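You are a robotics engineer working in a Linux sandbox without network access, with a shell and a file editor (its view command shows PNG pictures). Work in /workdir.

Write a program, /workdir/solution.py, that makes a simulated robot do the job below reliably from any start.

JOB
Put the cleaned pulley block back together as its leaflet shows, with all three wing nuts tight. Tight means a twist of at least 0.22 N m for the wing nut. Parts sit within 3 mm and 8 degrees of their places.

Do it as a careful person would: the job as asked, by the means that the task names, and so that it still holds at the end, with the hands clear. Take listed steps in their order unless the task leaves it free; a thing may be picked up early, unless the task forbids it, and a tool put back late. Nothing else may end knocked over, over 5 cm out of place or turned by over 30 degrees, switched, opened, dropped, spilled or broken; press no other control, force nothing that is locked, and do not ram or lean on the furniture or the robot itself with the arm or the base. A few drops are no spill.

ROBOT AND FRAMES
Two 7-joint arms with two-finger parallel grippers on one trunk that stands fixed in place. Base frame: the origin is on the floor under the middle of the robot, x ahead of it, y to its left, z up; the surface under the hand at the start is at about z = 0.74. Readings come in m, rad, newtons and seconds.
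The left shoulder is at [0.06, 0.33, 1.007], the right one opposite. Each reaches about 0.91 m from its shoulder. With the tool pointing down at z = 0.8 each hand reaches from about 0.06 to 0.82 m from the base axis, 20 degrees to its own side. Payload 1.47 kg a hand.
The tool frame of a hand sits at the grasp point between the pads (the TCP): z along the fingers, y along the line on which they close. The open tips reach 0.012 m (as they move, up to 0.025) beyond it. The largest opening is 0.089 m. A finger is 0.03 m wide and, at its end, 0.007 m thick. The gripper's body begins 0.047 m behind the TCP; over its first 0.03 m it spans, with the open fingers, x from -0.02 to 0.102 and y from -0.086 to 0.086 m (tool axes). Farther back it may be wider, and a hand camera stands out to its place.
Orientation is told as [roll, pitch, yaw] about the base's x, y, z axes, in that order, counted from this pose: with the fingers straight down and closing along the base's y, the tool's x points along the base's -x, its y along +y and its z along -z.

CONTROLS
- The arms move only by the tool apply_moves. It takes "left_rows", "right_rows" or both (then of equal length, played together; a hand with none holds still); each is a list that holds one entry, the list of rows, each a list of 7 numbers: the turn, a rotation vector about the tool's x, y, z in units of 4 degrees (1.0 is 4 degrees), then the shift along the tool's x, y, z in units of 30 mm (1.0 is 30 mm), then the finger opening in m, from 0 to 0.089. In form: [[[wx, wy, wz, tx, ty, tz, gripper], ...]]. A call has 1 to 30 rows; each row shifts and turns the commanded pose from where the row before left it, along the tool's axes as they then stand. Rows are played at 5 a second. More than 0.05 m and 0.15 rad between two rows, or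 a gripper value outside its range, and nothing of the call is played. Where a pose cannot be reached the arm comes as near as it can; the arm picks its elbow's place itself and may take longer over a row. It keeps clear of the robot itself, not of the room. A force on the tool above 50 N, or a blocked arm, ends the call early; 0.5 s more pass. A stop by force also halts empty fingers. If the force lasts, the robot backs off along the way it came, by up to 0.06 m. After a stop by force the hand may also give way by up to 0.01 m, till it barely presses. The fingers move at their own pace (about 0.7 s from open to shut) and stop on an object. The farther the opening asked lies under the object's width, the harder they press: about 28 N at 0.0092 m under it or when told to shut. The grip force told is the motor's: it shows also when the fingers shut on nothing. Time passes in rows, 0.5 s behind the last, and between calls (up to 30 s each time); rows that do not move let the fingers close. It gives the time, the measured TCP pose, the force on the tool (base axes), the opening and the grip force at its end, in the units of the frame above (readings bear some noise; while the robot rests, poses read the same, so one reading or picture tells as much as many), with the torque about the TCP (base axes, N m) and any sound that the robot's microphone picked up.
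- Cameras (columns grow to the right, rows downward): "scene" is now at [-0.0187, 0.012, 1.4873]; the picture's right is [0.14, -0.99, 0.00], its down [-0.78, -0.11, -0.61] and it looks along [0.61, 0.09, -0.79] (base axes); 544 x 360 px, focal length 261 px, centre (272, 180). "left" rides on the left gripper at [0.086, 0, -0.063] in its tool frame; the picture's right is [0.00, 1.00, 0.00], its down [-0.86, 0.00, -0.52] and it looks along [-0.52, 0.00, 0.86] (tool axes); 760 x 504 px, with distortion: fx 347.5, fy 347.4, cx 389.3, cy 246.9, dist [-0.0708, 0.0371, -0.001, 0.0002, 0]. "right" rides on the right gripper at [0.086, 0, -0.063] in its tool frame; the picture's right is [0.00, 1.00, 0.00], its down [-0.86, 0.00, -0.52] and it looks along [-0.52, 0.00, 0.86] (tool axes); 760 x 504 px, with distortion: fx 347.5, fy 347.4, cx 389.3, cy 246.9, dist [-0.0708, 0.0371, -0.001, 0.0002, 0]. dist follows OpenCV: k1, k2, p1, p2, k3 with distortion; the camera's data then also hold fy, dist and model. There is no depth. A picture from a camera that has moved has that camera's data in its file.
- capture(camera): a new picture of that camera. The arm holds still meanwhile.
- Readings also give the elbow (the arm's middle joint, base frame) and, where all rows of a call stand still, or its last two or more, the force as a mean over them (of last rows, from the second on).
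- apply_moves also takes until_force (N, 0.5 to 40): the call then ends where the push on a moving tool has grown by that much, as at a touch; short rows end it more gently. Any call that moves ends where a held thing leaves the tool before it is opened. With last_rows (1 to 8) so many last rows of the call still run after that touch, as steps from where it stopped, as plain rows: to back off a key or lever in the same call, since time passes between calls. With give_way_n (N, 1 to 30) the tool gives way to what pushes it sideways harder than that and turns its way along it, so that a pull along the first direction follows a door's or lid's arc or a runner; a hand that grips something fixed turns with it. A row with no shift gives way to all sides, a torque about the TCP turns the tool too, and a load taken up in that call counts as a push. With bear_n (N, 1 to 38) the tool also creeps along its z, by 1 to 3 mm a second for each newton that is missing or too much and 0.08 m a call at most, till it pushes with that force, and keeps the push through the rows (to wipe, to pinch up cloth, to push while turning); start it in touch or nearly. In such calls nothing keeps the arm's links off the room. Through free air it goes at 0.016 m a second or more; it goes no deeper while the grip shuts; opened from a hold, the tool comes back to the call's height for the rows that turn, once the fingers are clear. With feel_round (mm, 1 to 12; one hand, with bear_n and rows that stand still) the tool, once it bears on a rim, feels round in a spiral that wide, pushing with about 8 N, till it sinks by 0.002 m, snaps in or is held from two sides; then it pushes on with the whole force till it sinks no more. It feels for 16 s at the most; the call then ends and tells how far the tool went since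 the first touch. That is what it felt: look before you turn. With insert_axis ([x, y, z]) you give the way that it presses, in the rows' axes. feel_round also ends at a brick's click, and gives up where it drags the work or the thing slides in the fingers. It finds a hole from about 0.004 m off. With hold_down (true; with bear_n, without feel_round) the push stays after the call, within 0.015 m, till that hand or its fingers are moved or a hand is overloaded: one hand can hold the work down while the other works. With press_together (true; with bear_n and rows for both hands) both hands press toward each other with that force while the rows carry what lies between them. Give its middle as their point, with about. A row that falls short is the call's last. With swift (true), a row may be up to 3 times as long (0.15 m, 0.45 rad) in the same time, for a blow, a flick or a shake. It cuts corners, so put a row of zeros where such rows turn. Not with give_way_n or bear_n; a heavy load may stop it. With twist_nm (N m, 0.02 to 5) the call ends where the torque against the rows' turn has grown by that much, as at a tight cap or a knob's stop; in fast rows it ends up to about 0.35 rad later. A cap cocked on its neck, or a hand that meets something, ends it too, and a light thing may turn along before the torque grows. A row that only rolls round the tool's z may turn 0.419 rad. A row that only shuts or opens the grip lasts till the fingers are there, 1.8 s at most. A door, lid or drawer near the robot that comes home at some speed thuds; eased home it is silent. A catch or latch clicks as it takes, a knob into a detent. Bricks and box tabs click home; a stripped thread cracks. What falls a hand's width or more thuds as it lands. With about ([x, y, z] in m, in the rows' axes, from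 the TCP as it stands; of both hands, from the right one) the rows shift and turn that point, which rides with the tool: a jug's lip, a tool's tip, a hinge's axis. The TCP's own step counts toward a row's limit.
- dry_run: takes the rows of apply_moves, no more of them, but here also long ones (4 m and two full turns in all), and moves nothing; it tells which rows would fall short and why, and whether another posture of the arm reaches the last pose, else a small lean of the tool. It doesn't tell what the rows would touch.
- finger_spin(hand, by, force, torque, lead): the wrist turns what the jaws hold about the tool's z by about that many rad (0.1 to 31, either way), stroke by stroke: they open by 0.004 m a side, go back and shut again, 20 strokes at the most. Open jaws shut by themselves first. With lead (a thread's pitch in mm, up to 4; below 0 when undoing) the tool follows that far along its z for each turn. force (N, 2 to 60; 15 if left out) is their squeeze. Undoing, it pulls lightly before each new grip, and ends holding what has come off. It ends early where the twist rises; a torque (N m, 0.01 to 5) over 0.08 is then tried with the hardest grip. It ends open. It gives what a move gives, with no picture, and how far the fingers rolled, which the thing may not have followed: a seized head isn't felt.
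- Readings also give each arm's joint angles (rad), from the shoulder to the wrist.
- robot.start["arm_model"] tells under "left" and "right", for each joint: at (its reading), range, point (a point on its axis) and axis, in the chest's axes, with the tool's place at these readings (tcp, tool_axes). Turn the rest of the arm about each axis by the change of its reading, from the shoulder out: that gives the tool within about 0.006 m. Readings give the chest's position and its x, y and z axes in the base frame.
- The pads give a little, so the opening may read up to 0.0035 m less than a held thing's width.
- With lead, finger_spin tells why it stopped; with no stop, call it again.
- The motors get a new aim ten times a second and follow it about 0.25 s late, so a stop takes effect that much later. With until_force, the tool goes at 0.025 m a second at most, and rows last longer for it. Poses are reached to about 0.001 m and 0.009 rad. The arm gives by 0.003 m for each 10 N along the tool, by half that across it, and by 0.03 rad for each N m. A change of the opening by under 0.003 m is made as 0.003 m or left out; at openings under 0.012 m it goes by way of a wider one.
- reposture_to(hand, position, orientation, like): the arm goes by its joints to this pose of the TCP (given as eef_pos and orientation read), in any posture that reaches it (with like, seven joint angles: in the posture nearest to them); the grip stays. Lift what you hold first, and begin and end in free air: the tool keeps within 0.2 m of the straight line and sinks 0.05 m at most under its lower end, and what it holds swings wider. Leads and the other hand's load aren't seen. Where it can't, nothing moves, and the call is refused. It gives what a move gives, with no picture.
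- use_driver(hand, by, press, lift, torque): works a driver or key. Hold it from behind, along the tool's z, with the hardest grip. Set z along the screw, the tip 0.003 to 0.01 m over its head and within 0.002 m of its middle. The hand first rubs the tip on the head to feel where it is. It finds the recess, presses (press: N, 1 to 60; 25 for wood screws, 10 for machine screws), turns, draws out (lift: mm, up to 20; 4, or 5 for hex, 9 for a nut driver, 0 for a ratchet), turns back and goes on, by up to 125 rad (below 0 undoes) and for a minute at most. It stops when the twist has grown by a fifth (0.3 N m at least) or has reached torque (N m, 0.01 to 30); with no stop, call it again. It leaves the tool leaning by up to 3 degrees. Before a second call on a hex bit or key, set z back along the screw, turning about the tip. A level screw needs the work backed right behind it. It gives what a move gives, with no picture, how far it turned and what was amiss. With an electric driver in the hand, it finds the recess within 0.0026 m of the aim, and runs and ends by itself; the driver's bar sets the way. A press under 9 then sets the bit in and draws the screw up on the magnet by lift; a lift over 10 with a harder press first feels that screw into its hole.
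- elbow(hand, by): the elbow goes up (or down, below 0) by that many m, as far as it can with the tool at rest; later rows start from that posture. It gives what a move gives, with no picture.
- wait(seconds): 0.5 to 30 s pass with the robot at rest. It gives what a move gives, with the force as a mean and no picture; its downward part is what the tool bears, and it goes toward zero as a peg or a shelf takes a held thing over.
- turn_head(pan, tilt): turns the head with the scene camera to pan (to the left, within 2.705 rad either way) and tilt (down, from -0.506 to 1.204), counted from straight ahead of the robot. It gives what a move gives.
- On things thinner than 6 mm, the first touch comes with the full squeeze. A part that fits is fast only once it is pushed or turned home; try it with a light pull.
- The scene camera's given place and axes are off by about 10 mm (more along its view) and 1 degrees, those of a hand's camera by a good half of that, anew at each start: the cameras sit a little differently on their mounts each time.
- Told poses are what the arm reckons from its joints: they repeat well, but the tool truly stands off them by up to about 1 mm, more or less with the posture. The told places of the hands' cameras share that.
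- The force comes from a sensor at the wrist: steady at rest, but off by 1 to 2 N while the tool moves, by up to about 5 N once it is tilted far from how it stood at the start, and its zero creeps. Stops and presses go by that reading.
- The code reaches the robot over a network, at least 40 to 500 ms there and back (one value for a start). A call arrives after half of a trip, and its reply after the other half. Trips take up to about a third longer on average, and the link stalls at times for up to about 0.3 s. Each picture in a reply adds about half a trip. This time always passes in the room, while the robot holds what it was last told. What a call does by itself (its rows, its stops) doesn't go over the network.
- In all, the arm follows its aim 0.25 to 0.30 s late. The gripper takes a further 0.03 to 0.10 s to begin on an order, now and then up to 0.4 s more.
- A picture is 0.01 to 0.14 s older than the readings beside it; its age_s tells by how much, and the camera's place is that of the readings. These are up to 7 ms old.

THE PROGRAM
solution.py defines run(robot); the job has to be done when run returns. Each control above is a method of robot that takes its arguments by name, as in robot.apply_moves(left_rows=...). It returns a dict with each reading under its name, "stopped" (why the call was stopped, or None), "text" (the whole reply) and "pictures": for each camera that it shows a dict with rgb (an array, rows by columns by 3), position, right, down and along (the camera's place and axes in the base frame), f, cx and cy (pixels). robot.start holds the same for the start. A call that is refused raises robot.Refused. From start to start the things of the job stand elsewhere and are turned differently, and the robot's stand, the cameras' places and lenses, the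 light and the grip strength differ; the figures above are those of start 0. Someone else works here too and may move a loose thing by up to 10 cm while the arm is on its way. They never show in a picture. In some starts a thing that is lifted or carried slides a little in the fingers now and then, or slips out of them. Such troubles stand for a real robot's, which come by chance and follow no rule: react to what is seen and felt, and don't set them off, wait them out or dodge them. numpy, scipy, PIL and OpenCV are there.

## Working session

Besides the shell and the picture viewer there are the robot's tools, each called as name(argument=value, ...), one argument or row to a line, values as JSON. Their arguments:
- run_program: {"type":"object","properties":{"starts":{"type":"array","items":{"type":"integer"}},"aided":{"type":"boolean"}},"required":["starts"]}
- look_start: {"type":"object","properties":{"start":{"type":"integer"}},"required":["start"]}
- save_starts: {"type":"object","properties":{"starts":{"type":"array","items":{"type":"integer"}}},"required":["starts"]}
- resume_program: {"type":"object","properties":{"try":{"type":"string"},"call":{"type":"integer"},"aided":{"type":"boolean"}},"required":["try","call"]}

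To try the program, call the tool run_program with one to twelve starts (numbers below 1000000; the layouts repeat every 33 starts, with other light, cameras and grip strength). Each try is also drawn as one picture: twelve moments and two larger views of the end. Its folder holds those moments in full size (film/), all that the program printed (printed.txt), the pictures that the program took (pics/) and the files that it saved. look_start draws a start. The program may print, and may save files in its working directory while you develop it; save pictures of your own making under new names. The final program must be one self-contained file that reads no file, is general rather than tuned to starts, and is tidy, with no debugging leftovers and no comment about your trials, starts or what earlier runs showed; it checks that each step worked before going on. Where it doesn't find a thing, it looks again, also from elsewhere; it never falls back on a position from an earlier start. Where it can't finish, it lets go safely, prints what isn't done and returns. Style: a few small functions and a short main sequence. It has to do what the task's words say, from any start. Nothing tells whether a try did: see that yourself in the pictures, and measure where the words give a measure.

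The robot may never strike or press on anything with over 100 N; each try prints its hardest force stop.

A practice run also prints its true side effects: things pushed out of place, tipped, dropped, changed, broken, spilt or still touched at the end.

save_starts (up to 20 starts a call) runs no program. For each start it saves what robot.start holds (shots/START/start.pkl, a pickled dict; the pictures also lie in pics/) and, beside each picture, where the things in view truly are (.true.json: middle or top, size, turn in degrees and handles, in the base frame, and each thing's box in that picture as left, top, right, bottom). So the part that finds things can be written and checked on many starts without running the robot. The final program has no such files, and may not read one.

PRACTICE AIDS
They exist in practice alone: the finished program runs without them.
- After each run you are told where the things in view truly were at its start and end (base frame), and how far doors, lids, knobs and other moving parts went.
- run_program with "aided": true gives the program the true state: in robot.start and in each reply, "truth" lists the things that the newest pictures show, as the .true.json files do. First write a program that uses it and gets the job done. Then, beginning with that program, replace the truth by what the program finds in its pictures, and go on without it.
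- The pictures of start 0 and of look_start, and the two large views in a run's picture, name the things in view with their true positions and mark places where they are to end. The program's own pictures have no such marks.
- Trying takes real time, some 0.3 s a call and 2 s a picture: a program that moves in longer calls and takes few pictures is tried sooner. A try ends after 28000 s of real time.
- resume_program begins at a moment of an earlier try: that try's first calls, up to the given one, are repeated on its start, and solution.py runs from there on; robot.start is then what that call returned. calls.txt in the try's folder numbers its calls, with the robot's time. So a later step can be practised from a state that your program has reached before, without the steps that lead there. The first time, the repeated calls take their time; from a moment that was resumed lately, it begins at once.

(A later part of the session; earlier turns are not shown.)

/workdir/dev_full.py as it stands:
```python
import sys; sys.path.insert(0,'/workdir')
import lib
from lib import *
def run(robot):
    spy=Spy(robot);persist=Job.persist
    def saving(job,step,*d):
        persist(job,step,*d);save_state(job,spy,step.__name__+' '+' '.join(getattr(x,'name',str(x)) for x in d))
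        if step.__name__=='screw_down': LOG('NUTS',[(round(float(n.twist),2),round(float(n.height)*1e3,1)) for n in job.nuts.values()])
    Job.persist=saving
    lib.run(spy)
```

run_program(
  starts=[495,498,501,504,507,510,513,516,519,522,525,529],
)

```text
start 495: the program ran to its end; ended at 1341 s after 611 calls; force stops 0; side effects: none; picture: runs/043_start495/film.png
truly, at the start (base frame, m): red pinned cheek plate middle [0.574, -0.028, 0.77], turned -172.0 degrees; grooved sheave middle [0.493, 0.456, 0.748], turned -153.0 degrees; brass bush middle [0.572, 0.35, 0.749], turned -41.0 degrees; tall black spacer middle [0.343, 0.203, 0.749], turned -127.0 degrees; short silver collar middle [0.891, -0.135, 0.746], turned 176.0 degrees; grooved sheave middle [0.474, 0.067, 0.748], turned 86.0 degrees; brass bush middle [0.584, 0.25, 0.749], turned -171.0 degrees; tall black spacer middle [0.551, 0.115, 0.749], turned -68.0 degrees; short silver collar middle [0.408, -0.012, 0.746], turned -39.0 degrees; yellow hook middle [0.604, 0.15, 0.748], turned 93.0 degrees; grey middle plate middle [0.576, -0.183, 0.756], turned -93.0 degrees; red cover plate middle [0.667, -0.174, 0.756], turned -93.0 degrees; wide washer middle [0.696, 0.172, 0.756], turned -85.0 degrees; wide washer middle [0.7, 0.118, 0.756], turned -85.0 degrees; wide washer middle [0.705, 0.063, 0.756], turned -85.0 degrees; wing nut middle [0.484, 0.167, 0.749], turned 167.0 degrees
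truly, at the end (base frame, m): red pinned cheek plate middle [0.44, -0.089, 0.77], turned 137.0 degrees; yellow hook middle [0.375, -0.029, 0.765], turned -42.0 degrees; grey middle plate middle [0.463, -0.111, 0.765], turned -43.0 degrees; red cover plate middle [0.44, -0.09, 0.787], turned 137.0 degrees; wide washer middle [0.48, -0.127, 0.791], turned 36.0 degrees; wide washer middle [0.4, -0.052, 0.791], turned 34.0 degrees; wide washer middle [0.44, -0.09, 0.791], turned 34.0 degrees; wing nut middle [0.399, -0.052, 0.801], turned -67.0 degrees; wing nut middle [0.44, -0.089, 0.801], turned -156.0 degrees; wing nut middle [0.48, -0.127, 0.801], turned 128.0 degrees; rusty size twenty-four socket middle [0.515, -0.435, 0.758], turned -90.0 degrees; rusty size fourteen socket middle [0.515, -0.5, 0.753], turned -90.0 degrees; rusty size seventeen socket middle [0.515, -0.37, 0.754], turned -90.0 degrees; rusty size twelve socket middle [0.58, -0.435, 0.752], turned -90.0 degrees; rusty size twenty-two socket middle [0.58, -0.5, 0.756], turned -90.0 degrees; rusty size nineteen socket middle [0.58, -0.37, 0.755], turned -90.0 degrees
The pulley block is together and its three wing nuts are tight.

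start 498: the program ran to its end; ended at 1222 s after 583 calls; force stops 0; side effects: none; picture: runs/043_start498/film.png
truly, at the start (base frame, m): red pinned cheek plate middle [0.528, 0.038, 0.77], turned 134.0 degrees; grooved sheave middle [0.679, 0.265, 0.748], turned -115.0 degrees; brass bush middle [0.513, 0.311, 0.749], turned -78.0 degrees; tall black spacer middle [0.708, 0.184, 0.749], turned 66.0 degrees; short silver collar middle [0.563, -0.084, 0.746], turned -28.0 degrees; grooved sheave middle [0.413, 0.17, 0.748], turned -180.0 degrees; brass bush middle [0.638, 0.09, 0.749], turned 99.0 degrees; tall black spacer middle [0.601, 0.165, 0.749], turned -13.0 degrees; short silver collar middle [0.627, 0.05, 0.746], turned 50.0 degrees; yellow hook middle [0.68, 0.409, 0.748], turned 44.0 degrees; grey middle plate middle [0.624, -0.285, 0.756], turned -95.0 degrees; red cover plate middle [0.715, -0.281, 0.756], turned -95.0 degrees; wide washer middle [0.7, 0.117, 0.756], turned -78.0 degrees; wide washer middle [0.711, 0.063, 0.756], turned -78.0 degrees; wide washer middle [0.723, 0.009, 0.756], turned -78.0 degrees; wing nut middle [0.426, -0.045, 0.749], turned 140.0 degrees
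truly, at the end (base frame, m): red pinned cheek plate middle [0.455, 0.06, 0.77], turned 107.0 degrees; yellow hook middle [0.481, -0.024, 0.765], turned 109.0 degrees; grey middle plate middle [0.446, 0.09, 0.765], turned 107.0 degrees; red cover plate middle [0.455, 0.061, 0.787], turned 107.0 degrees; wide washer middle [0.471, 0.008, 0.791], turned -148.0 degrees; wide washer middle [0.455, 0.06, 0.791], turned 2.0 degrees; wing nut middle [0.455, 0.06, 0.801], turned 20.0 degrees; wing nut middle [0.439, 0.113, 0.801], turned 31.0 degrees; rusty size seventeen socket middle [0.515, -0.42, 0.754], turned -90.0 degrees; rusty size twenty-four socket middle [0.515, -0.485, 0.758], turned -90.0 degrees; rusty size fourteen socket middle [0.515, -0.55, 0.753], turned -90.0 degrees; rusty size nineteen socket middle [0.58, -0.42, 0.755], turned -90.0 degrees; rusty size twelve socket middle [0.58, -0.485, 0.752], turned -90.0 degrees; rusty size twenty-two socket middle [0.58, -0.55, 0.756], turned -90.0 degrees; red banana plug middle [0.352, 0.658, 0.747], turned 176.0 degrees; red banana plug middle [0.385, 0.666, 0.747], turned 176.0 degrees
The pulley block is together and its three wing nuts are tight.

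start 501: the program ran to its end; ended at 1095 s after 558 calls; force stops 0; side effects: none; picture: runs/043_start501/film.png
truly, at the start (base frame, m): red pinned cheek plate middle [0.454, 0.187, 0.77], turned -3.0 degrees; grooved sheave middle [0.52, 0.533, 0.748], turned 84.0 degrees; tall black spacer middle [0.6, 0.027, 0.749], turned 69.0 degrees; short silver collar middle [0.748, 0.294, 0.746], turned 62.0 degrees; grooved sheave middle [0.632, 0.485, 0.748], turned 61.0 degrees; brass bush middle [0.576, 0.09, 0.749], turned -7.0 degrees; tall black spacer middle [0.506, 0.068, 0.749], turned 39.0 degrees; short silver collar middle [0.514, -0.068, 0.746], turned -126.0 degrees; yellow hook middle [0.456, 0.356, 0.748], turned -178.0 degrees; grey middle plate middle [0.648, -0.07, 0.756], turned -106.0 degrees; red cover plate middle [0.739, -0.082, 0.756], turned -106.0 degrees; wide washer middle [0.576, 0.239, 0.756], turned -57.0 degrees; wide washer middle [0.606, 0.193, 0.756], turned -57.0 degrees; wide washer middle [0.636, 0.147, 0.756], turned -57.0 degrees; wing nut middle [0.373, -0.154, 0.749], turned -147.0 degrees; wing nut middle [0.621, -0.203, 0.749], turned -3.0 degrees
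truly, at the end (base frame, m): red pinned cheek plate middle [0.417, 0.021, 0.77], turned -139.0 degrees; yellow hook middle [0.485, 0.077, 0.765], turned -140.0 degrees; grey middle plate middle [0.393, 0.0, 0.765], turned -140.0 degrees; red cover plate middle [0.417, 0.02, 0.787], turned -140.0 degrees; wide washer middle [0.375, -0.015, 0.791], turned 144.0 degrees; wide washer middle [0.417, 0.02, 0.791], turned 145.0 degrees; wide washer middle [0.459, 0.056, 0.791], turned 141.0 degrees; wing nut middle [0.459, 0.056, 0.801], turned -153.0 degrees; rusty size fourteen socket middle [0.515, -0.4, 0.753], turned -90.0 degrees; rusty size twenty-four socket middle [0.515, -0.335, 0.758], turned -90.0 degrees; rusty size twenty-two socket middle [0.58, -0.4, 0.756], turned -90.0 degrees; white rack base middle [0.57, -0.55, 0.792], turned -90.0 degrees; rusty size twelve socket middle [0.58, -0.335, 0.752], turned -90.0 degrees; rusty size seventeen socket middle [0.515, -0.27, 0.754], turned -90.0 degrees; long grey tube middle [0.66, -0.42, 0.762], turned -90.0 degrees; rusty size nineteen socket middle [0.58, -0.27, 0.755], turned -90.0 degrees
The pulley block is together and its three wing nuts are tight.

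start 504: the program ran to its end; ended at 1136 s after 578 calls; force stops 0; side effects: none; picture: runs/043_start504/film.png
truly, at the start (base frame, m): red pinned cheek plate middle [0.581, 0.186, 0.77], turned 79.0 degrees; grooved sheave middle [0.667, 0.501, 0.748], turned 113.0 degrees; brass bush middle [0.475, 0.238, 0.749], turned -151.0 degrees; tall black spacer middle [0.513, 0.401, 0.749], turned 14.0 degrees; short silver collar middle [0.505, 0.347, 0.746], turned -165.0 degrees; grooved sheave middle [0.616, 0.413, 0.748], turned -90.0 degrees; brass bush middle [0.737, 0.384, 0.749], turned 150.0 degrees; tall black spacer middle [0.412, 0.053, 0.749], turned 20.0 degrees; short silver collar middle [0.556, -0.092, 0.746], turned -101.0 degrees; yellow hook middle [0.727, 0.294, 0.748], turned 82.0 degrees; grey middle plate middle [0.734, -0.121, 0.756], turned -102.0 degrees; red cover plate middle [0.825, -0.128, 0.756], turned -102.0 degrees; wide washer middle [0.673, 0.163, 0.756], turned -83.0 degrees; wide washer middle [0.679, 0.108, 0.756], turned -83.0 degrees; wide washer middle [0.685, 0.053, 0.756], turned -83.0 degrees; wing nut middle [0.648, -0.063, 0.749], turned -114.0 degrees
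truly, at the end (base frame, m): red pinned cheek plate middle [0.46, 0.016, 0.77], turned 124.0 degrees; grooved sheave middle [0.46, 0.015, 0.775], turned 42.0 degrees; yellow hook middle [0.509, -0.058, 0.765], turned 125.0 degrees; grey middle plate middle [0.442, 0.041, 0.765], turned 124.0 degrees; red cover plate middle [0.46, 0.016, 0.787], turned 124.0 degrees; wide washer middle [0.49, -0.03, 0.791], turned -136.0 degrees; wide washer middle [0.46, 0.016, 0.791], turned -135.0 degrees; wide washer middle [0.429, 0.061, 0.791], turned -135.0 degrees; wing nut middle [0.429, 0.061, 0.801], turned 37.0 degrees; wing nut middle [0.491, -0.03, 0.801], turned 107.0 degrees; rusty size fourteen socket middle [0.515, -0.45, 0.753], turned -90.0 degrees; rusty size twenty-four socket middle [0.515, -0.385, 0.758], turned -90.0 degrees; rusty size seventeen socket middle [0.515, -0.32, 0.754], turned -90.0 degrees; rusty size twenty-two socket middle [0.58, -0.45, 0.756], turned -90.0 degrees; rusty size twelve socket middle [0.58, -0.385, 0.752], turned -90.0 degrees; rusty size nineteen socket middle [0.58, -0.32, 0.755], turned -90.0 degrees
The pulley block is together and its three wing nuts are tight.

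start 507: the program ran to its end; ended at 1239 s after 576 calls; force stops 0; side effects: none; picture: runs/043_start507/film.png
truly, at the start (base frame, m): red pinned cheek plate middle [0.567, 0.182, 0.77], turned -2.0 degrees; grooved sheave middle [0.386, 0.287, 0.748], turned 124.0 degrees; brass bush middle [0.561, 0.437, 0.749], turned 161.0 degrees; tall black spacer middle [0.601, 0.32, 0.749], turned -5.0 degrees; short silver collar middle [0.662, -0.211, 0.746], turned -21.0 degrees; grooved sheave middle [0.545, 0.05, 0.748], turned -171.0 degrees; brass bush middle [0.558, 0.267, 0.749], turned -41.0 degrees; tall black spacer middle [0.607, 0.27, 0.749], turned -175.0 degrees; short silver collar middle [0.594, -0.041, 0.746], turned -171.0 degrees; yellow hook middle [0.437, 0.406, 0.748], turned 125.0 degrees; grey middle plate middle [0.655, -0.079, 0.756], turned -90.0 degrees; red cover plate middle [0.745, -0.067, 0.756], turned -90.0 degrees; wide washer middle [0.704, 0.25, 0.756], turned -95.0 degrees; wide washer middle [0.699, 0.195, 0.756], turned -95.0 degrees; wide washer middle [0.694, 0.14, 0.756], turned -95.0 degrees; wing nut middle [0.627, 0.03, 0.749], turned -4.0 degrees
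truly, at the end (base frame, m): red pinned cheek plate middle [0.457, -0.057, 0.77], turned -52.0 degrees; yellow hook middle [0.403, 0.013, 0.765], turned -51.0 degrees; grey middle plate middle [0.476, -0.081, 0.765], turned -52.0 degrees; red cover plate middle [0.457, -0.057, 0.787], turned 128.0 degrees; wide washer middle [0.491, -0.1, 0.791], turned -143.0 degrees; wide washer middle [0.457, -0.057, 0.791], turned 24.0 degrees; wide washer middle [0.423, -0.014, 0.791], turned 25.0 degrees; wing nut middle [0.423, -0.013, 0.801], turned 110.0 degrees; wing nut middle [0.491, -0.1, 0.801], turned -57.0 degrees; wing nut middle [0.457, -0.057, 0.801], turned 99.0 degrees; rusty size fourteen socket middle [0.515, -0.4, 0.753], turned -90.0 degrees; rusty size twenty-four socket middle [0.515, -0.335, 0.758], turned -90.0 degrees; rusty size twenty-two socket middle [0.58, -0.4, 0.756], turned -90.0 degrees; white rack base middle [0.57, -0.55, 0.792], turned -90.0 degrees; rusty size twelve socket middle [0.58, -0.335, 0.752], turned -90.0 degrees; rusty size seventeen socket middle [0.515, -0.27, 0.754], turned -90.0 degrees
The pulley block is together and its three wing nuts are tight.

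start 510: the program ran to its end; ended at 1341 s after 591 calls; force stops 0; side effects: none; picture: runs/043_start510/film.png
truly, at the start (base frame, m): red pinned cheek plate middle [0.535, -0.052, 0.77], turned 89.0 degrees; grooved sheave middle [0.695, 0.422, 0.748], turned -162.0 degrees; brass bush middle [0.761, 0.331, 0.749], turned -36.0 degrees; tall black spacer middle [0.668, 0.163, 0.749], turned 177.0 degrees; short silver collar middle [0.699, 0.247, 0.746], turned 1.0 degrees; grooved sheave middle [0.603, 0.215, 0.748], turned -1.0 degrees; brass bush middle [0.738, 0.252, 0.749], turned -115.0 degrees; tall black spacer middle [0.71, 0.33, 0.749], turned -43.0 degrees; short silver collar middle [0.535, 0.132, 0.746], turned -40.0 degrees; yellow hook middle [0.471, 0.206, 0.748], turned 100.0 degrees; grey middle plate middle [0.673, -0.048, 0.756], turned -100.0 degrees; red cover plate middle [0.763, -0.052, 0.756], turned -100.0 degrees; wide washer middle [0.719, 0.174, 0.756], turned -86.0 degrees; wide washer middle [0.723, 0.119, 0.756], turned -86.0 degrees; wing nut middle [0.794, 0.179, 0.749], turned 32.0 degrees; wing nut middle [0.616, 0.105, 0.749], turned 134.0 degrees
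truly, at the end (base frame, m): red pinned cheek plate middle [0.454, 0.032, 0.77], turned -55.0 degrees; yellow hook middle [0.503, -0.042, 0.765], turned 124.0 degrees; grey middle plate middle [0.436, 0.057, 0.765], turned 125.0 degrees; red cover plate middle [0.453, 0.032, 0.787], turned 124.0 degrees; wide washer middle [0.485, -0.014, 0.791], turned -133.0 degrees; wide washer middle [0.454, 0.032, 0.791], turned -132.0 degrees; wide washer middle [0.423, 0.077, 0.791], turned -132.0 degrees; wing nut middle [0.485, -0.014, 0.801], turned -63.0 degrees; wing nut middle [0.454, 0.032, 0.801], turned -54.0 degrees; wing nut middle [0.422, 0.077, 0.801], turned -144.0 degrees; rusty size fourteen socket middle [0.565, -0.45, 0.753], turned -90.0 degrees; rusty size twenty-four socket middle [0.565, -0.385, 0.758], turned -90.0 degrees; rusty size seventeen socket middle [0.565, -0.32, 0.754], turned -90.0 degrees; rusty size twenty-two socket middle [0.63, -0.45, 0.756], turned -90.0 degrees; rusty size twelve socket middle [0.63, -0.385, 0.752], turned -90.0 degrees; rusty size nineteen socket middle [0.63, -0.32, 0.755], turned -90.0 degrees
The pulley block is together and its three wing nuts are tight.

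start 513: the program ran to its end; ended at 1238 s after 571 calls; force stops 0; side effects: none; picture: runs/043_start513/film.png
truly, at the start (base frame, m): red pinned cheek plate middle [0.421, -0.105, 0.77], turned 99.0 degrees; grooved sheave middle [0.44, 0.038, 0.748], turned -85.0 degrees; brass bush middle [0.531, 0.032, 0.749], turned 92.0 degrees; tall black spacer middle [0.407, 0.182, 0.749], turned 175.0 degrees; short silver collar middle [0.598, -0.093, 0.746], turned 21.0 degrees; grooved sheave middle [0.599, 0.243, 0.748], turned 130.0 degrees; brass bush middle [0.595, -0.035, 0.749], turned 72.0 degrees; tall black spacer middle [0.383, 0.062, 0.749], turned 60.0 degrees; short silver collar middle [0.674, 0.142, 0.746], turned 68.0 degrees; yellow hook middle [0.584, 0.089, 0.748], turned 171.0 degrees; grey middle plate middle [0.687, -0.259, 0.756], turned -113.0 degrees; red cover plate middle [0.775, -0.282, 0.756], turned -113.0 degrees; wide washer middle [0.689, 0.029, 0.756], turned -88.0 degrees; wide washer middle [0.69, -0.026, 0.756], turned -88.0 degrees; wide washer middle [0.692, -0.081, 0.756], turned -88.0 degrees; wing nut middle [0.552, -0.367, 0.749], turned -131.0 degrees
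truly, at the end (base frame, m): red pinned cheek plate middle [0.447, -0.031, 0.77], turned -38.0 degrees; brass bush middle [0.447, -0.031, 0.776], turned 84.0 degrees; yellow hook middle [0.378, 0.024, 0.765], turned -38.0 degrees; grey middle plate middle [0.471, -0.051, 0.765], turned -38.0 degrees; red cover plate middle [0.447, -0.032, 0.787], turned 142.0 degrees; wide washer middle [0.404, 0.003, 0.791], turned 36.0 degrees; wing nut middle [0.403, 0.003, 0.801], turned 29.0 degrees; rusty size seventeen socket middle [0.515, -0.47, 0.754], turned -90.0 degrees; rusty size twenty-four socket middle [0.515, -0.535, 0.758], turned -90.0 degrees; rusty size nineteen socket middle [0.58, -0.47, 0.755], turned -90.0 degrees; rusty size fourteen socket middle [0.515, -0.6, 0.753], turned -90.0 degrees; red banana plug middle [0.385, 0.616, 0.747], turned 176.0 degrees; rusty size twelve socket middle [0.58, -0.535, 0.752], turned -90.0 degrees; red banana plug middle [0.352, 0.608, 0.747], turned 176.0 degrees; black banana plug middle [0.319, 0.611, 0.747], turned 176.0 degrees; red banana plug middle [0.286, 0.606, 0.747], turned 176.0 degrees
The pulley block is together and its three wing nuts are tight.

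start 516: the program ran to its end; ended at 1138 s after 586 calls; force stops 0; side effects: none; picture: runs/043_start516/film.png
truly, at the start (base frame, m): red pinned cheek plate middle [0.633, 0.175, 0.77], turned -109.0 degrees; grooved sheave middle [0.569, 0.354, 0.748], turned 27.0 degrees; brass bush middle [0.483, 0.318, 0.749], turned 147.0 degrees; tall black spacer middle [0.73, 0.049, 0.749], turned -72.0 degrees; short silver collar middle [0.725, 0.323, 0.746], turned -175.0 degrees; grooved sheave middle [0.523, 0.08, 0.748], turned 35.0 degrees; brass bush middle [0.751, 0.388, 0.749], turned 122.0 degrees; tall black spacer middle [0.613, 0.5, 0.749], turned 54.0 degrees; short silver collar middle [0.524, -0.124, 0.746], turned -22.0 degrees; yellow hook middle [0.716, 0.472, 0.748], turned 93.0 degrees; grey middle plate middle [0.715, -0.091, 0.756], turned -90.0 degrees; red cover plate middle [0.805, -0.078, 0.756], turned -90.0 degrees; wide washer middle [0.735, 0.24, 0.756], turned -90.0 degrees; wide washer middle [0.735, 0.185, 0.756], turned -90.0 degrees; wide washer middle [0.735, 0.13, 0.756], turned -90.0 degrees; wing nut middle [0.532, -0.071, 0.749], turned -100.0 degrees
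truly, at the end (base frame, m): red pinned cheek plate middle [0.449, 0.005, 0.77], turned 24.0 degrees; yellow hook middle [0.53, 0.04, 0.765], turned -155.0 degrees; grey middle plate middle [0.42, -0.008, 0.765], turned -157.0 degrees; red cover plate middle [0.448, 0.005, 0.787], turned -156.0 degrees; wide washer middle [0.499, 0.027, 0.791], turned 127.0 degrees; wide washer middle [0.448, 0.005, 0.791], turned 122.0 degrees; wide washer middle [0.398, -0.017, 0.791], turned 113.0 degrees; wing nut middle [0.398, -0.017, 0.801], turned 6.0 degrees; wing nut middle [0.449, 0.005, 0.801], turned -80.0 degrees; wing nut middle [0.499, 0.027, 0.801], turned 110.0 degrees; rusty size fourteen socket middle [0.565, -0.4, 0.753], turned -90.0 degrees; rusty size twenty-four socket middle [0.565, -0.335, 0.758], turned -90.0 degrees; rusty size twenty-two socket middle [0.63, -0.4, 0.756], turned -90.0 degrees; rusty size seventeen socket middle [0.565, -0.27, 0.754], turned -90.0 degrees; white rack base middle [0.62, -0.55, 0.792], turned -90.0 degrees; rusty size twelve socket middle [0.63, -0.335, 0.752], turned -90.0 degrees
The pulley block is together and its three wing nuts are tight.

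start 519: the program ran to its end; ended at 836 s after 348 calls; force stops 0; side effects: none; picture: runs/043_start519/film.png
truly, at the start (base frame, m): red pinned cheek plate middle [0.61, 0.079, 0.77], turned -93.0 degrees; grooved sheave middle [0.519, 0.115, 0.748], turned 138.0 degrees; tall black spacer middle [0.562, -0.054, 0.749], turned -47.0 degrees; short silver collar middle [0.852, -0.106, 0.746], turned 171.0 degrees; grooved sheave middle [0.465, 0.326, 0.748], turned 3.0 degrees; brass bush middle [0.742, 0.238, 0.749], turned 19.0 degrees; tall black spacer middle [0.746, 0.14, 0.749], turned 56.0 degrees; short silver collar middle [0.719, -0.056, 0.746], turned 62.0 degrees; yellow hook middle [0.646, 0.22, 0.748], turned 10.0 degrees; grey middle plate middle [0.677, -0.182, 0.756], turned -98.0 degrees; red cover plate middle [0.768, -0.181, 0.756], turned -98.0 degrees; wide washer middle [0.697, 0.145, 0.756], turned -87.0 degrees; wide washer middle [0.699, 0.09, 0.756], turned -87.0 degrees; wide washer middle [0.702, 0.035, 0.756], turned -87.0 degrees; wing nut middle [0.434, 0.16, 0.749], turned 9.0 degrees; wing nut middle [0.529, -0.107, 0.749], turned 11.0 degrees
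truly, at the end (base frame, m): red pinned cheek plate middle [0.442, -0.002, 0.77], turned -4.0 degrees; grooved sheave middle [0.519, 0.115, 0.748], turned 138.0 degrees; tall black spacer middle [0.562, -0.054, 0.749], turned -47.0 degrees; grooved sheave middle [0.442, -0.003, 0.753], turned -1.0 degrees; brass bush middle [0.442, -0.003, 0.754], turned 166.0 degrees; tall black spacer middle [0.387, 0.002, 0.754], turned -135.0 degrees; yellow hook middle [0.53, -0.01, 0.764], turned 175.0 degrees; grey middle plate middle [0.625, -0.095, 0.742], turned -101.0 degrees; red cover plate middle [0.74, -0.141, 0.756], turned -117.0 degrees; wing nut middle [0.434, 0.16, 0.749], turned 9.0 degrees; wing nut middle [0.529, -0.107, 0.749], turned 11.0 degrees; wing nut middle [0.537, -0.18, 0.749], turned 96.0 degrees; rusty size twenty-four socket middle [0.515, -0.435, 0.758], turned -90.0 degrees; rusty size fourteen socket middle [0.515, -0.5, 0.753], turned -90.0 degrees; rusty size seventeen socket middle [0.515, -0.37, 0.754], turned -90.0 degrees; rusty size twelve socket middle [0.58, -0.435, 0.752], turned -90.0 degrees
Stopped: the fingers have met something over the middle plate. Not done: put on the middle plate; put on the collar; put on the spacer; put on the bush; put on the sheave; put on the cover plate; put on the washer; put on the washer; put on the washer; start the wing nut on the hook pin; tighten the wing nut on the hook pin; start the wing nut on the middle pin; tighten the wing nut on the middle pin; start the wing nut on the tie pin; tighten the wing nut on the tie pin; retighten the wing nut on the hook pin; retighten the wing nut on the middle pin; retighten the wing nut on the tie pin.

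start 522: the program ran to its end; ended at 1454 s after 702 calls; force stops 0; side effects: none; picture: runs/043_start522/film.png
truly, at the start (base frame, m): red pinned cheek plate middle [0.529, -0.002, 0.77], turned 44.0 degrees; grooved sheave middle [0.56, 0.376, 0.748], turned -57.0 degrees; brass bush middle [0.701, 0.36, 0.749], turned -20.0 degrees; tall black spacer middle [0.623, 0.237, 0.749], turned -128.0 degrees; short silver collar middle [0.75, -0.005, 0.746], turned 179.0 degrees; grooved sheave middle [0.554, 0.177, 0.748], turned -108.0 degrees; brass bush middle [0.565, 0.294, 0.749], turned 49.0 degrees; tall black spacer middle [0.393, 0.077, 0.749], turned -157.0 degrees; short silver collar middle [0.572, -0.162, 0.746], turned -16.0 degrees; yellow hook middle [0.384, 0.189, 0.748], turned 82.0 degrees; grey middle plate middle [0.662, -0.222, 0.756], turned -101.0 degrees; red cover plate middle [0.752, -0.228, 0.756], turned -101.0 degrees; wide washer middle [0.681, 0.216, 0.756], turned -96.0 degrees; wide washer middle [0.676, 0.161, 0.756], turned -96.0 degrees; wide washer middle [0.67, 0.106, 0.756], turned -96.0 degrees; wing nut middle [0.795, -0.126, 0.749], turned -163.0 degrees
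truly, at the end (base frame, m): red pinned cheek plate middle [0.451, 0.034, 0.77], turned -54.0 degrees; yellow hook middle [0.503, -0.037, 0.765], turned 127.0 degrees; grey middle plate middle [0.432, 0.06, 0.765], turned 126.0 degrees; red cover plate middle [0.451, 0.034, 0.787], turned 126.0 degrees; wide washer middle [0.483, -0.01, 0.791], turned -144.0 degrees; wide washer middle [0.451, 0.034, 0.791], turned -128.0 degrees; wide washer middle [0.419, 0.079, 0.791], turned -129.0 degrees; wing nut middle [0.451, 0.034, 0.801], turned 25.0 degrees; rusty size twenty-four socket middle [0.515, -0.435, 0.758], turned -90.0 degrees; rusty size fourteen socket middle [0.515, -0.5, 0.753], turned -90.0 degrees; rusty size seventeen socket middle [0.515, -0.37, 0.754], turned -90.0 degrees; rusty size twelve socket middle [0.58, -0.435, 0.752], turned -90.0 degrees; rusty size twenty-two socket middle [0.58, -0.5, 0.756], turned -90.0 degrees; rusty size nineteen socket middle [0.58, -0.37, 0.755], turned -90.0 degrees; long grey tube middle [0.66, -0.52, 0.762], turned -90.0 degrees; short black collar middle [0.66, -0.455, 0.747], turned -90.0 degrees
The pulley block is together and its three wing nuts are tight.

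start 525: the program ran to its end; ended at 1197 s after 578 calls; force stops 0; side effects: none; picture: runs/043_start525/film.png
truly, at the start (base frame, m): red pinned cheek plate middle [0.444, 0.026, 0.77], turned -2.0 degrees; grooved sheave middle [0.559, 0.389, 0.748], turned -36.0 degrees; brass bush middle [0.632, 0.07, 0.749], turned -163.0 degrees; tall black spacer middle [0.513, 0.27, 0.749], turned 116.0 degrees; short silver collar middle [0.711, -0.117, 0.746], turned -105.0 degrees; grooved sheave middle [0.559, 0.159, 0.748], turned -163.0 degrees; brass bush middle [0.402, 0.363, 0.749], turned 76.0 degrees; tall black spacer middle [0.705, 0.256, 0.749], turned 98.0 degrees; short silver collar middle [0.39, -0.291, 0.746], turned -176.0 degrees; yellow hook middle [0.722, 0.406, 0.748], turned 8.0 degrees; grey middle plate middle [0.69, -0.279, 0.756], turned -76.0 degrees; red cover plate middle [0.775, -0.245, 0.756], turned -76.0 degrees; wide washer middle [0.62, -0.04, 0.756], turned -84.0 degrees; wide washer middle [0.626, -0.095, 0.756], turned -84.0 degrees; wide washer middle [0.632, -0.149, 0.756], turned -84.0 degrees; wing nut middle [0.558, 0.046, 0.749], turned -80.0 degrees
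truly, at the end (base frame, m): red pinned cheek plate middle [0.442, 0.017, 0.77], turned -52.0 degrees; grooved sheave middle [0.442, 0.017, 0.753], turned 161.0 degrees; yellow hook middle [0.387, 0.087, 0.765], turned -50.0 degrees; grey middle plate middle [0.461, -0.007, 0.765], turned -51.0 degrees; red cover plate middle [0.442, 0.017, 0.787], turned -52.0 degrees; wide washer middle [0.408, 0.06, 0.791], turned -156.0 degrees; wide washer middle [0.476, -0.026, 0.791], turned -156.0 degrees; wide washer middle [0.442, 0.017, 0.791], turned -154.0 degrees; wing nut middle [0.407, 0.06, 0.801], turned 111.0 degrees; wing nut middle [0.476, -0.026, 0.801], turned 23.0 degrees; rusty size seventeen socket middle [0.515, -0.42, 0.754], turned -90.0 degrees; rusty size twenty-four socket middle [0.515, -0.485, 0.758], turned -90.0 degrees; rusty size fourteen socket middle [0.515, -0.55, 0.753], turned -90.0 degrees; rusty size nineteen socket middle [0.58, -0.42, 0.755], turned -90.0 degrees; rusty size twelve socket middle [0.58, -0.485, 0.752], turned -90.0 degrees; rusty size twenty-two socket middle [0.58, -0.55, 0.756], turned -90.0 degrees
The pulley block is together and its three wing nuts are tight.

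start 529: the program ran to its end; ended at 1153 s after 574 calls; force stops 0; side effects: none; picture: runs/043_start529/film.png
truly, at the start (base frame, m): red pinned cheek plate middle [0.517, -0.044, 0.77], turned 115.0 degrees; grooved sheave middle [0.556, 0.388, 0.748], turned -30.0 degrees; brass bush middle [0.545, 0.176, 0.749], turned -133.0 degrees; tall black spacer middle [0.45, 0.274, 0.749], turned 171.0 degrees; short silver collar middle [0.599, 0.293, 0.746], turned 127.0 degrees; grooved sheave middle [0.69, 0.308, 0.748], turned -69.0 degrees; brass bush middle [0.523, 0.457, 0.749], turned -123.0 degrees; tall black spacer middle [0.685, 0.462, 0.749], turned -120.0 degrees; short silver collar middle [0.529, -0.18, 0.746], turned -155.0 degrees; yellow hook middle [0.461, 0.47, 0.748], turned 86.0 degrees; grey middle plate middle [0.648, -0.105, 0.756], turned -112.0 degrees; red cover plate middle [0.737, -0.127, 0.756], turned -112.0 degrees; wide washer middle [0.698, 0.227, 0.756], turned -95.0 degrees; wide washer middle [0.693, 0.172, 0.756], turned -95.0 degrees; wide washer middle [0.688, 0.118, 0.756], turned -95.0 degrees; wing nut middle [0.372, -0.093, 0.749], turned 41.0 degrees
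truly, at the end (base frame, m): red pinned cheek plate middle [0.441, -0.005, 0.77], turned -59.0 degrees; grooved sheave middle [0.441, -0.005, 0.753], turned -130.0 degrees; yellow hook middle [0.396, 0.071, 0.765], turned -57.0 degrees; grey middle plate middle [0.457, -0.032, 0.765], turned -60.0 degrees; red cover plate middle [0.441, -0.005, 0.787], turned 121.0 degrees; wide washer middle [0.413, 0.042, 0.791], turned -148.0 degrees; wide washer middle [0.441, -0.004, 0.791], turned -133.0 degrees; wide washer middle [0.469, -0.052, 0.791], turned -132.0 degrees; wing nut middle [0.469, -0.052, 0.801], turned -161.0 degrees; wing nut middle [0.413, 0.042, 0.801], turned -74.0 degrees; wing nut middle [0.441, -0.005, 0.801], turned -60.0 degrees; rusty size fourteen socket middle [0.515, -0.45, 0.753], turned -90.0 degrees; rusty size twenty-four socket middle [0.515, -0.385, 0.758], turned -90.0 degrees; rusty size seventeen socket middle [0.515, -0.32, 0.754], turned -90.0 degrees; rusty size twenty-two socket middle [0.58, -0.45, 0.756], turned -90.0 degrees; rusty size twelve socket middle [0.58, -0.385, 0.752], turned -90.0 degrees
The pulley block is together and its three wing nuts are tight.
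```

View /workdir/runs/043_start519/film.png

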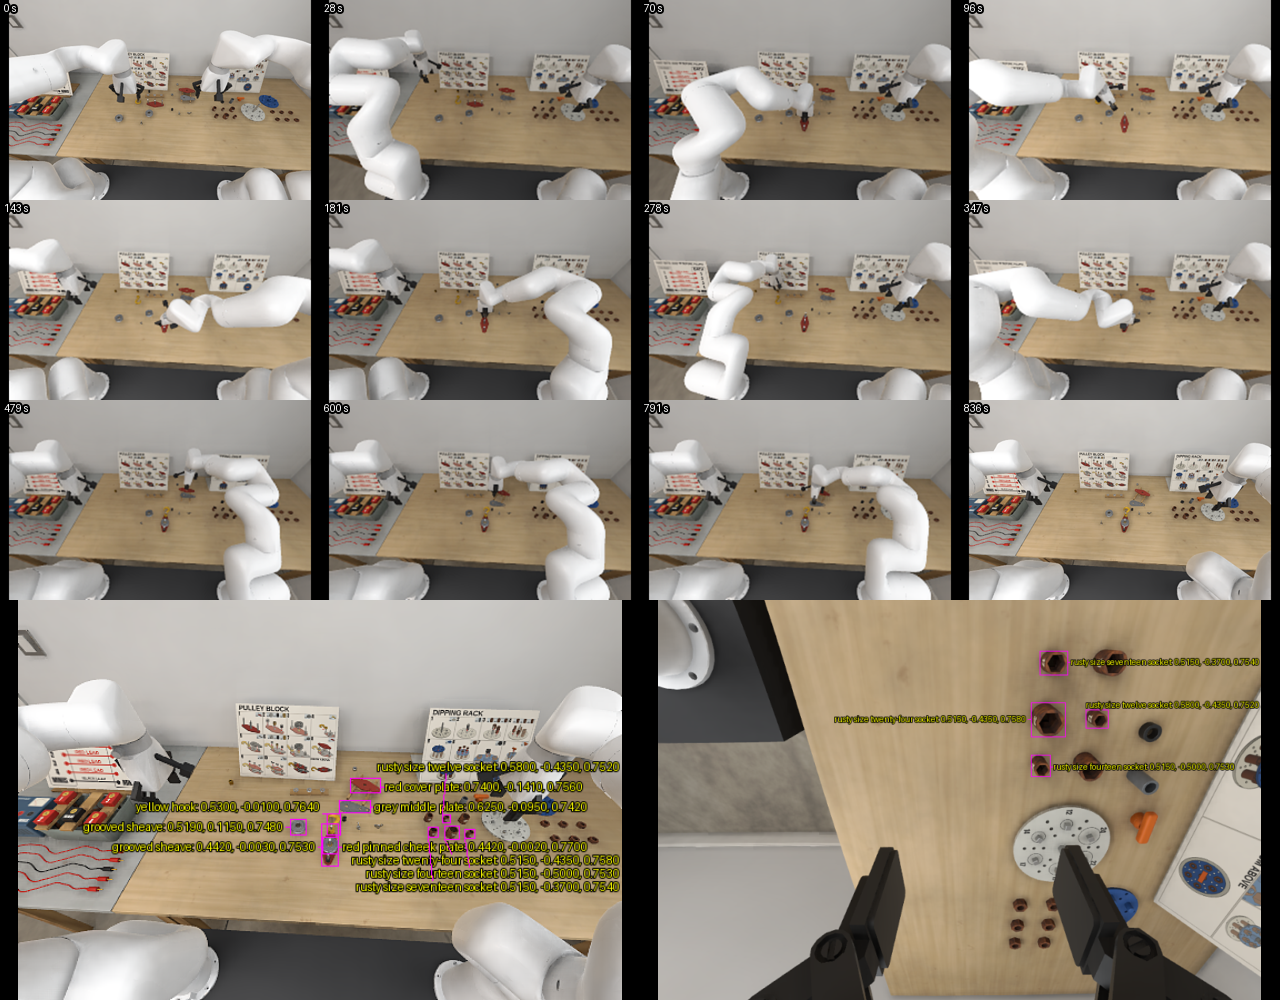

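```bash
cd /workdir && ls runs/043_start519 runs/043_start519/pics | head -12; ls runs/043_start519/pics | wc -l; sed -n '170,215p' runs/043_start519/calls.txt | cut -c1-170
```

```text
runs/043_start519:
calls.txt
film
film.png
pics
printed.txt
solution.py

runs/043_start519/pics:
000_left.json
000_left.png
000_right.json
208
170 400.6 s apply_moves
171 400.7 s capture
172 403.9 s apply_moves
173 404.0 s capture
174 406.1 s apply_moves
175 407.2 s apply_moves
176 408.7 s apply_moves
177 410.4 s apply_moves
178 411.9 s apply_moves
179 414.6 s apply_moves
180 414.7 s capture
181 417.9 s apply_moves
182 418.0 s capture
183 420.1 s apply_moves
184 421.8 s apply_moves
185 423.3 s apply_moves
186 425.0 s apply_moves
187 426.4 s apply_moves
188 429.9 s apply_moves
189 430.1 s capture
190 436.4 s apply_moves
191 440.8 s apply_moves
192 446.9 s apply_moves
193 448.8 s apply_moves
194 450.2 s apply_moves
195 454.1 s apply_moves
196 454.2 s capture
197 458.2 s apply_moves
198 458.4 s capture
199 461.2 s apply_moves
200 461.3 s capture
201 467.4 s apply_moves
202 467.5 s capture
203 470.7 s apply_moves
204 470.8 s capture
205 472.9 s apply_moves
206 474.6 s apply_moves
207 476.1 s apply_moves
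208 477.8 s apply_moves
209 479.2 s apply_moves
210 481.9 s apply_moves
211 482.1 s capture
212 487.8 s apply_moves
213 492.4 s apply_moves
214 499.1 s apply_moves
215 500.7 s apply_moves
```

```bash
cd /workdir && cp dev_full.py solution.py
```

```text
(no output)
```

run_program(
  starts=[519,522],
)

```text
start 519: the program ran to its end; ended at 818 s after 342 calls; force stops 0; side effects: none; picture: runs/044_start519/film.png
truly, at the start (base frame, m): red pinned cheek plate middle [0.61, 0.079, 0.77], turned -93.0 degrees; grooved sheave middle [0.519, 0.115, 0.748], turned 138.0 degrees; tall black spacer middle [0.562, -0.054, 0.749], turned -47.0 degrees; short silver collar middle [0.852, -0.106, 0.746], turned 171.0 degrees; grooved sheave middle [0.465, 0.326, 0.748], turned 3.0 degrees; brass bush middle [0.742, 0.238, 0.749], turned 19.0 degrees; tall black spacer middle [0.746, 0.14, 0.749], turned 56.0 degrees; short silver collar middle [0.719, -0.056, 0.746], turned 62.0 degrees; yellow hook middle [0.646, 0.22, 0.748], turned 10.0 degrees; grey middle plate middle [0.677, -0.182, 0.756], turned -98.0 degrees; red cover plate middle [0.768, -0.181, 0.756], turned -98.0 degrees; wide washer middle [0.697, 0.145, 0.756], turned -87.0 degrees; wide washer middle [0.699, 0.09, 0.756], turned -87.0 degrees; wide washer middle [0.702, 0.035, 0.756], turned -87.0 degrees; wing nut middle [0.434, 0.16, 0.749], turned 9.0 degrees; wing nut middle [0.529, -0.107, 0.749], turned 11.0 degrees
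truly, at the end (base frame, m): red pinned cheek plate middle [0.44, -0.005, 0.77], turned -2.0 degrees; grooved sheave middle [0.519, 0.115, 0.748], turned 138.0 degrees; tall black spacer middle [0.562, -0.054, 0.749], turned -47.0 degrees; grooved sheave middle [0.44, -0.005, 0.753], turned 1.0 degrees; brass bush middle [0.44, -0.005, 0.754], turned 166.0 degrees; tall black spacer middle [0.385, -0.003, 0.754], turned -136.0 degrees; yellow hook middle [0.528, -0.009, 0.764], turned 177.0 degrees; grey middle plate middle [0.636, -0.086, 0.742], turned -107.0 degrees; red cover plate middle [0.743, -0.15, 0.756], turned -132.0 degrees; wing nut middle [0.434, 0.16, 0.749], turned 9.0 degrees; wing nut middle [0.529, -0.107, 0.749], turned 11.0 degrees; wing nut middle [0.537, -0.18, 0.749], turned 96.0 degrees; rusty size twenty-four socket middle [0.515, -0.435, 0.758], turned -90.0 degrees; rusty size fourteen socket middle [0.515, -0.5, 0.753], turned -90.0 degrees; rusty size seventeen socket middle [0.515, -0.37, 0.754], turned -90.0 degrees; rusty size twelve socket middle [0.58, -0.435, 0.752], turned -90.0 degrees
Stopped: the fingers have met something over the middle plate. Not done: put on the middle plate; put on the collar; put on the spacer; put on the bush; put on the sheave; put on the cover plate; put on the washer; put on the washer; put on the washer; start the wing nut on the hook pin; tighten the wing nut on the hook pin; start the wing nut on the middle pin; tighten the wing nut on the middle pin; start the wing nut on the tie pin; tighten the wing nut on the tie pin; retighten the wing nut on the hook pin; retighten the wing nut on the middle pin; retighten the wing nut on the tie pin.

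start 522: the program ran to its end; ended at 1242 s after 614 calls; force stops 0; side effects: none; picture: runs/044_start522/film.png
truly, at the start (base frame, m): red pinned cheek plate middle [0.529, -0.002, 0.77], turned 44.0 degrees; grooved sheave middle [0.56, 0.376, 0.748], turned -57.0 degrees; brass bush middle [0.701, 0.36, 0.749], turned -20.0 degrees; tall black spacer middle [0.623, 0.237, 0.749], turned -128.0 degrees; short silver collar middle [0.75, -0.005, 0.746], turned 179.0 degrees; grooved sheave middle [0.554, 0.177, 0.748], turned -108.0 degrees; brass bush middle [0.565, 0.294, 0.749], turned 49.0 degrees; tall black spacer middle [0.393, 0.077, 0.749], turned -157.0 degrees; short silver collar middle [0.572, -0.162, 0.746], turned -16.0 degrees; yellow hook middle [0.384, 0.189, 0.748], turned 82.0 degrees; grey middle plate middle [0.662, -0.222, 0.756], turned -101.0 degrees; red cover plate middle [0.752, -0.228, 0.756], turned -101.0 degrees; wide washer middle [0.681, 0.216, 0.756], turned -96.0 degrees; wide washer middle [0.676, 0.161, 0.756], turned -96.0 degrees; wide washer middle [0.67, 0.106, 0.756], turned -96.0 degrees; wing nut middle [0.795, -0.126, 0.749], turned -163.0 degrees
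truly, at the end (base frame, m): red pinned cheek plate middle [0.46, 0.039, 0.77], turned -64.0 degrees; grooved sheave middle [0.46, 0.039, 0.775], turned -157.0 degrees; yellow hook middle [0.498, -0.04, 0.765], turned 116.0 degrees; grey middle plate middle [0.447, 0.068, 0.765], turned 116.0 degrees; red cover plate middle [0.46, 0.04, 0.787], turned 116.0 degrees; wide washer middle [0.436, 0.089, 0.791], turned -154.0 degrees; wide washer middle [0.484, -0.01, 0.791], turned -139.0 degrees; wide washer middle [0.461, 0.04, 0.791], turned -139.0 degrees; wing nut middle [0.436, 0.089, 0.801], turned -124.0 degrees; wing nut middle [0.46, 0.039, 0.801], turned 12.0 degrees; rusty size twenty-four socket middle [0.515, -0.435, 0.758], turned -90.0 degrees; rusty size fourteen socket middle [0.515, -0.5, 0.753], turned -90.0 degrees; rusty size seventeen socket middle [0.515, -0.37, 0.754], turned -90.0 degrees; rusty size twelve socket middle [0.58, -0.435, 0.752], turned -90.0 degrees; rusty size twenty-two socket middle [0.58, -0.5, 0.756], turned -90.0 degrees; rusty size nineteen socket middle [0.58, -0.37, 0.755], turned -90.0 degrees
The pulley block is together and its three wing nuts are tight.
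```

```bash
cd /workdir && ./lg 044_start519 | awk -F'[][]' '$2>=155' | grep -v -e 'block ' | sed -e 's/  */ /g' -e 's/np.int64//' | cut -c1-115 | head -75; ./lg 044_start522 | grep -e TROU -e drag -e 'put down' -e felt | cut -c1-120
```

```text
[156] gripped 0.024 [ 0.26 0.31 0.19 0.07 -0. ]
[160] seat hook 4.5 True [ 0.53 -0.69 -0.4 -0.26 0.17] [-0.2 0.4 0.3]
[167] on hook 0.96 -0.481241071726534
[167] STATE fit hook 1 17 t 379.9
[173] locate middle plate False 0.754 0.99 1.0 [ 681.81 -151.44 754. -97.81] True
[173] locate middle plate False 0.74 0.91 0.3 [ 682.84 -155.33 740. -98.82] True
[175] hover middle plate False right 0.0 0.0 0.99 [0. 0. 0. 0.]
[177] gripped 0.0 [ 2.75 -0.7 4.74 -0.05 0.17]
[177] TROUBLE the jaws have not closed on the middle plate
[182] locate middle plate False 0.754 0.99 0.96 [ 694.07 -153.18 754. -98.31] True
[182] locate middle plate False 0.74 0.93 0.33 [ 693.71 -157.06 740. -98.05] True
[184] hover middle plate False right 0.0 0.0 0.99 [0. 0. 0. 0.]
[186] gripped 0.0 [ 2.14 0.18 4.68 -0.18 0.11]
[186] TROUBLE the jaws have not closed on the middle plate
[191] locate middle plate False 0.754 0.99 0.99 [ 699.71 -154.96 754. -99.91] True
[191] locate middle plate False 0.74 0.92 0.35 [ 698.52 -158.55 740. -99.41] True
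[193] drag [60. 0.] [ 0.19 0.64 12.12 0.12 0.11] [ 0.2 -0.5 0.2]
[194] dragged None [27.39 50.94 1.12 0.11 -0.11] [ 0.5 -0.7 -0.3]
[199] locate middle plate False 0.754 0.3 0.1 [ 741.05 -107.91 754. -96.17] True
[199] locate middle plate False 0.74 0.29 0.09 [ 736.39 -113.89 740. -95.93] True
[201] locate middle plate False 0.754 0.27 0.23 [ 703.1 -151.93 754. -72.95] True
[201] locate middle plate False 0.74 0.26 0.7 [ 702.04 -154.49 740. -99.68] True
[201] search middle plate [ 751.39 -117.06 740. ] None 1
[203] locate middle plate False 0.754 0.99 0.99 [ 703.12 -152.09 754. -99.96] True
[203] locate middle plate False 0.74 0.9 0.34 [ 701.75 -155.77 740. -99.48] True
[205] hover middle plate False right 0.0 0.0 0.99 [0. 0. 0. 0.]
[207] gripped 0.0 [ 1.8 -0.35 4.43 0.15 0.23]
[207] TROUBLE the jaws have not closed on the middle plate
[212] locate middle plate False 0.754 0.99 0.98 [ 720.11 -155.19 754. -98.79] True
[212] locate middle plate False 0.74 0.93 0.34 [ 719.71 -158.88 740. -98.31] True
[214] drag [75. 0.] [ 0.58 -0.19 12.05 -0.1 -0.11] [ 0.3 -0.5 0.5]
[215] dragged None [17.68 59.21 12.05 -0.1 0.4 ] [ 1.1 -3.9 5.2]
[221] locate middle plate False 0.754 0.29 0.16 [ 749.95 -103.74 754. -127.4 ] True
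[221] locate middle plate False 0.74 0.27 0.0 [ 749.26 -108.34 740. -131.48] True
[223] locate middle plate False 0.754 0.52 0.52 [ 725.75 -118.32 754. -95.08] True
[223] locate middle plate False 0.74 0.5 0.52 [ 726.81 -120.49 740. -117.2 ] True
[223] search middle plate [745.68 -94.79 740. ] None 1
[225] locate middle plate False 0.754 0.99 1.0 [ 725.73 -118.44 754. -117.73] True
[225] locate middle plate False 0.74 0.91 0.35 [ 723.39 -121.41 740. -117.2 ] True
[227] hover middle plate False right 0.0 0.0 0.99 [0. 0. 0. 0.]
[229] gripped 0.0 [ 1.16 0.38 5.3 -0.07 0.06]
[229] TROUBLE the jaws have not closed on the middle plate
[234] locate middle plate False 0.754 0.46 0.33 [ 699.41 -106.89 754. -104.8 ] True
[234] locate middle plate False 0.74 0.31 0.2 [ 728.59 -130.92 740. -147.32] True
[236] locate middle plate False 0.754 0.49 0.41 [ 694.79 -105.81 754. -151.92] True
[236] locate middle plate False 0.74 0.49 0.2 [ 692.31 -105.35 740. 12.56] True
[236] search middle plate [ 726.49 -118.84 740. ] None 1
[238] locate middle plate False 0.754 0.99 0.99 [ 695.12 -105.9 754. -101.53] True
[238] locate middle plate False 0.74 0.91 0.38 [ 696.09 -109.75 740. -102.42] True
[240] drag [135. 0.] [ 0.57 0.01 12.29 0.01 0.17] [ 0.5 -0.8 0.2]
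[241] dragged None [-52.93 52.61 4.59 -0.1 -0.11] [ 0.7 -0.7 -0.4]
[246] locate middle plate False 0.754 0.87 0.4 [ 648.16 -51.05 754. -106.44] True
[246] locate middle plate False 0.74 0.99 1.0 [ 644.78 -57.03 740. -106.78] True
[248] hover middle plate False right 0.0 0.0 0.99 [0. 0. 0. 0.]
[249] touch [ 0.63 0.01 4.91 -0.14 -0.11]
[249] TROUBLE the fingers have met something over the middle plate
[252] locate middle plate False 0.754 0.83 0.46 [ 645.44 -53.35 754. -106.62] True
[252] locate middle plate False 0.74 0.99 1.0 [ 644.84 -57.19 740. -106.81] True
[259] locate middle plate False 0.754 0.85 0.41 [ 648.14 -51.35 754. -106.48] True
[259] locate middle plate False 0.74 0.99 1.0 [ 644.61 -57.08 740. -106.75] True
[261] hover middle plate False right 0.0 0.0 0.99 [0. 0. 0. 0.]
[262] touch [ 0.8 -0.01 4.93 -0.28 0.11]
[262] TROUBLE the fingers have met something over the middle plate
[265] locate middle plate False 0.754 0.84 0.45 [ 645.72 -52.95 754. -106.78] True
[265] locate middle plate False 0.74 0.99 1.0 [ 644.94 -56.88 740. -106.8 ] True
[272] locate middle plate False 0.754 0.87 0.41 [ 648.22 -51.2 754. -106.48] True
[272] locate middle plate False 0.74 0.99 1.0 [ 644.7 -56.98 740. -106.73] True
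[274] hover middle plate False right 0.0 0.0 0.99 [0. 0. 0. 0.]
[275] touch [ 0.76 -0.76 5.13 -0.07 -0.11]
[275] TROUBLE the fingers have met something over the middle plate
[278] locate middle plate False 0.754 0.84 0.44 [ 645.56 -53.24 754. -106.64] True
[278] locate middle plate False 0.74 0.99 1.0 [ 644.87 -57.01 740. -106.79] True
[285] locate middle plate False 0.754 0.85 0.41 [ 648.62 -51.11 754. -106.51] True
[285] locate middle plate False 0.74 0.99 1.0 [ 644.92 -56.89 740. -106.73] True
[287] hover middle plate False right 0.0 0.0 0.99 [0. 0. 0. 0.]
[30] put down cheek plate True [440.79   0.36 740.2   -0.07]
[114] TROUBLE the left arm has not got where it was sent
[131] put down bush True [460.   280.23 740.78 172.99]
[208] put down collar True [ 450.45  105.75  740.8  -126.43]
[487] put down wing nut True [ 469.56 -120.1   739.9   117.46]
[500] TROUBLE the right arm has not got where it was sent
```

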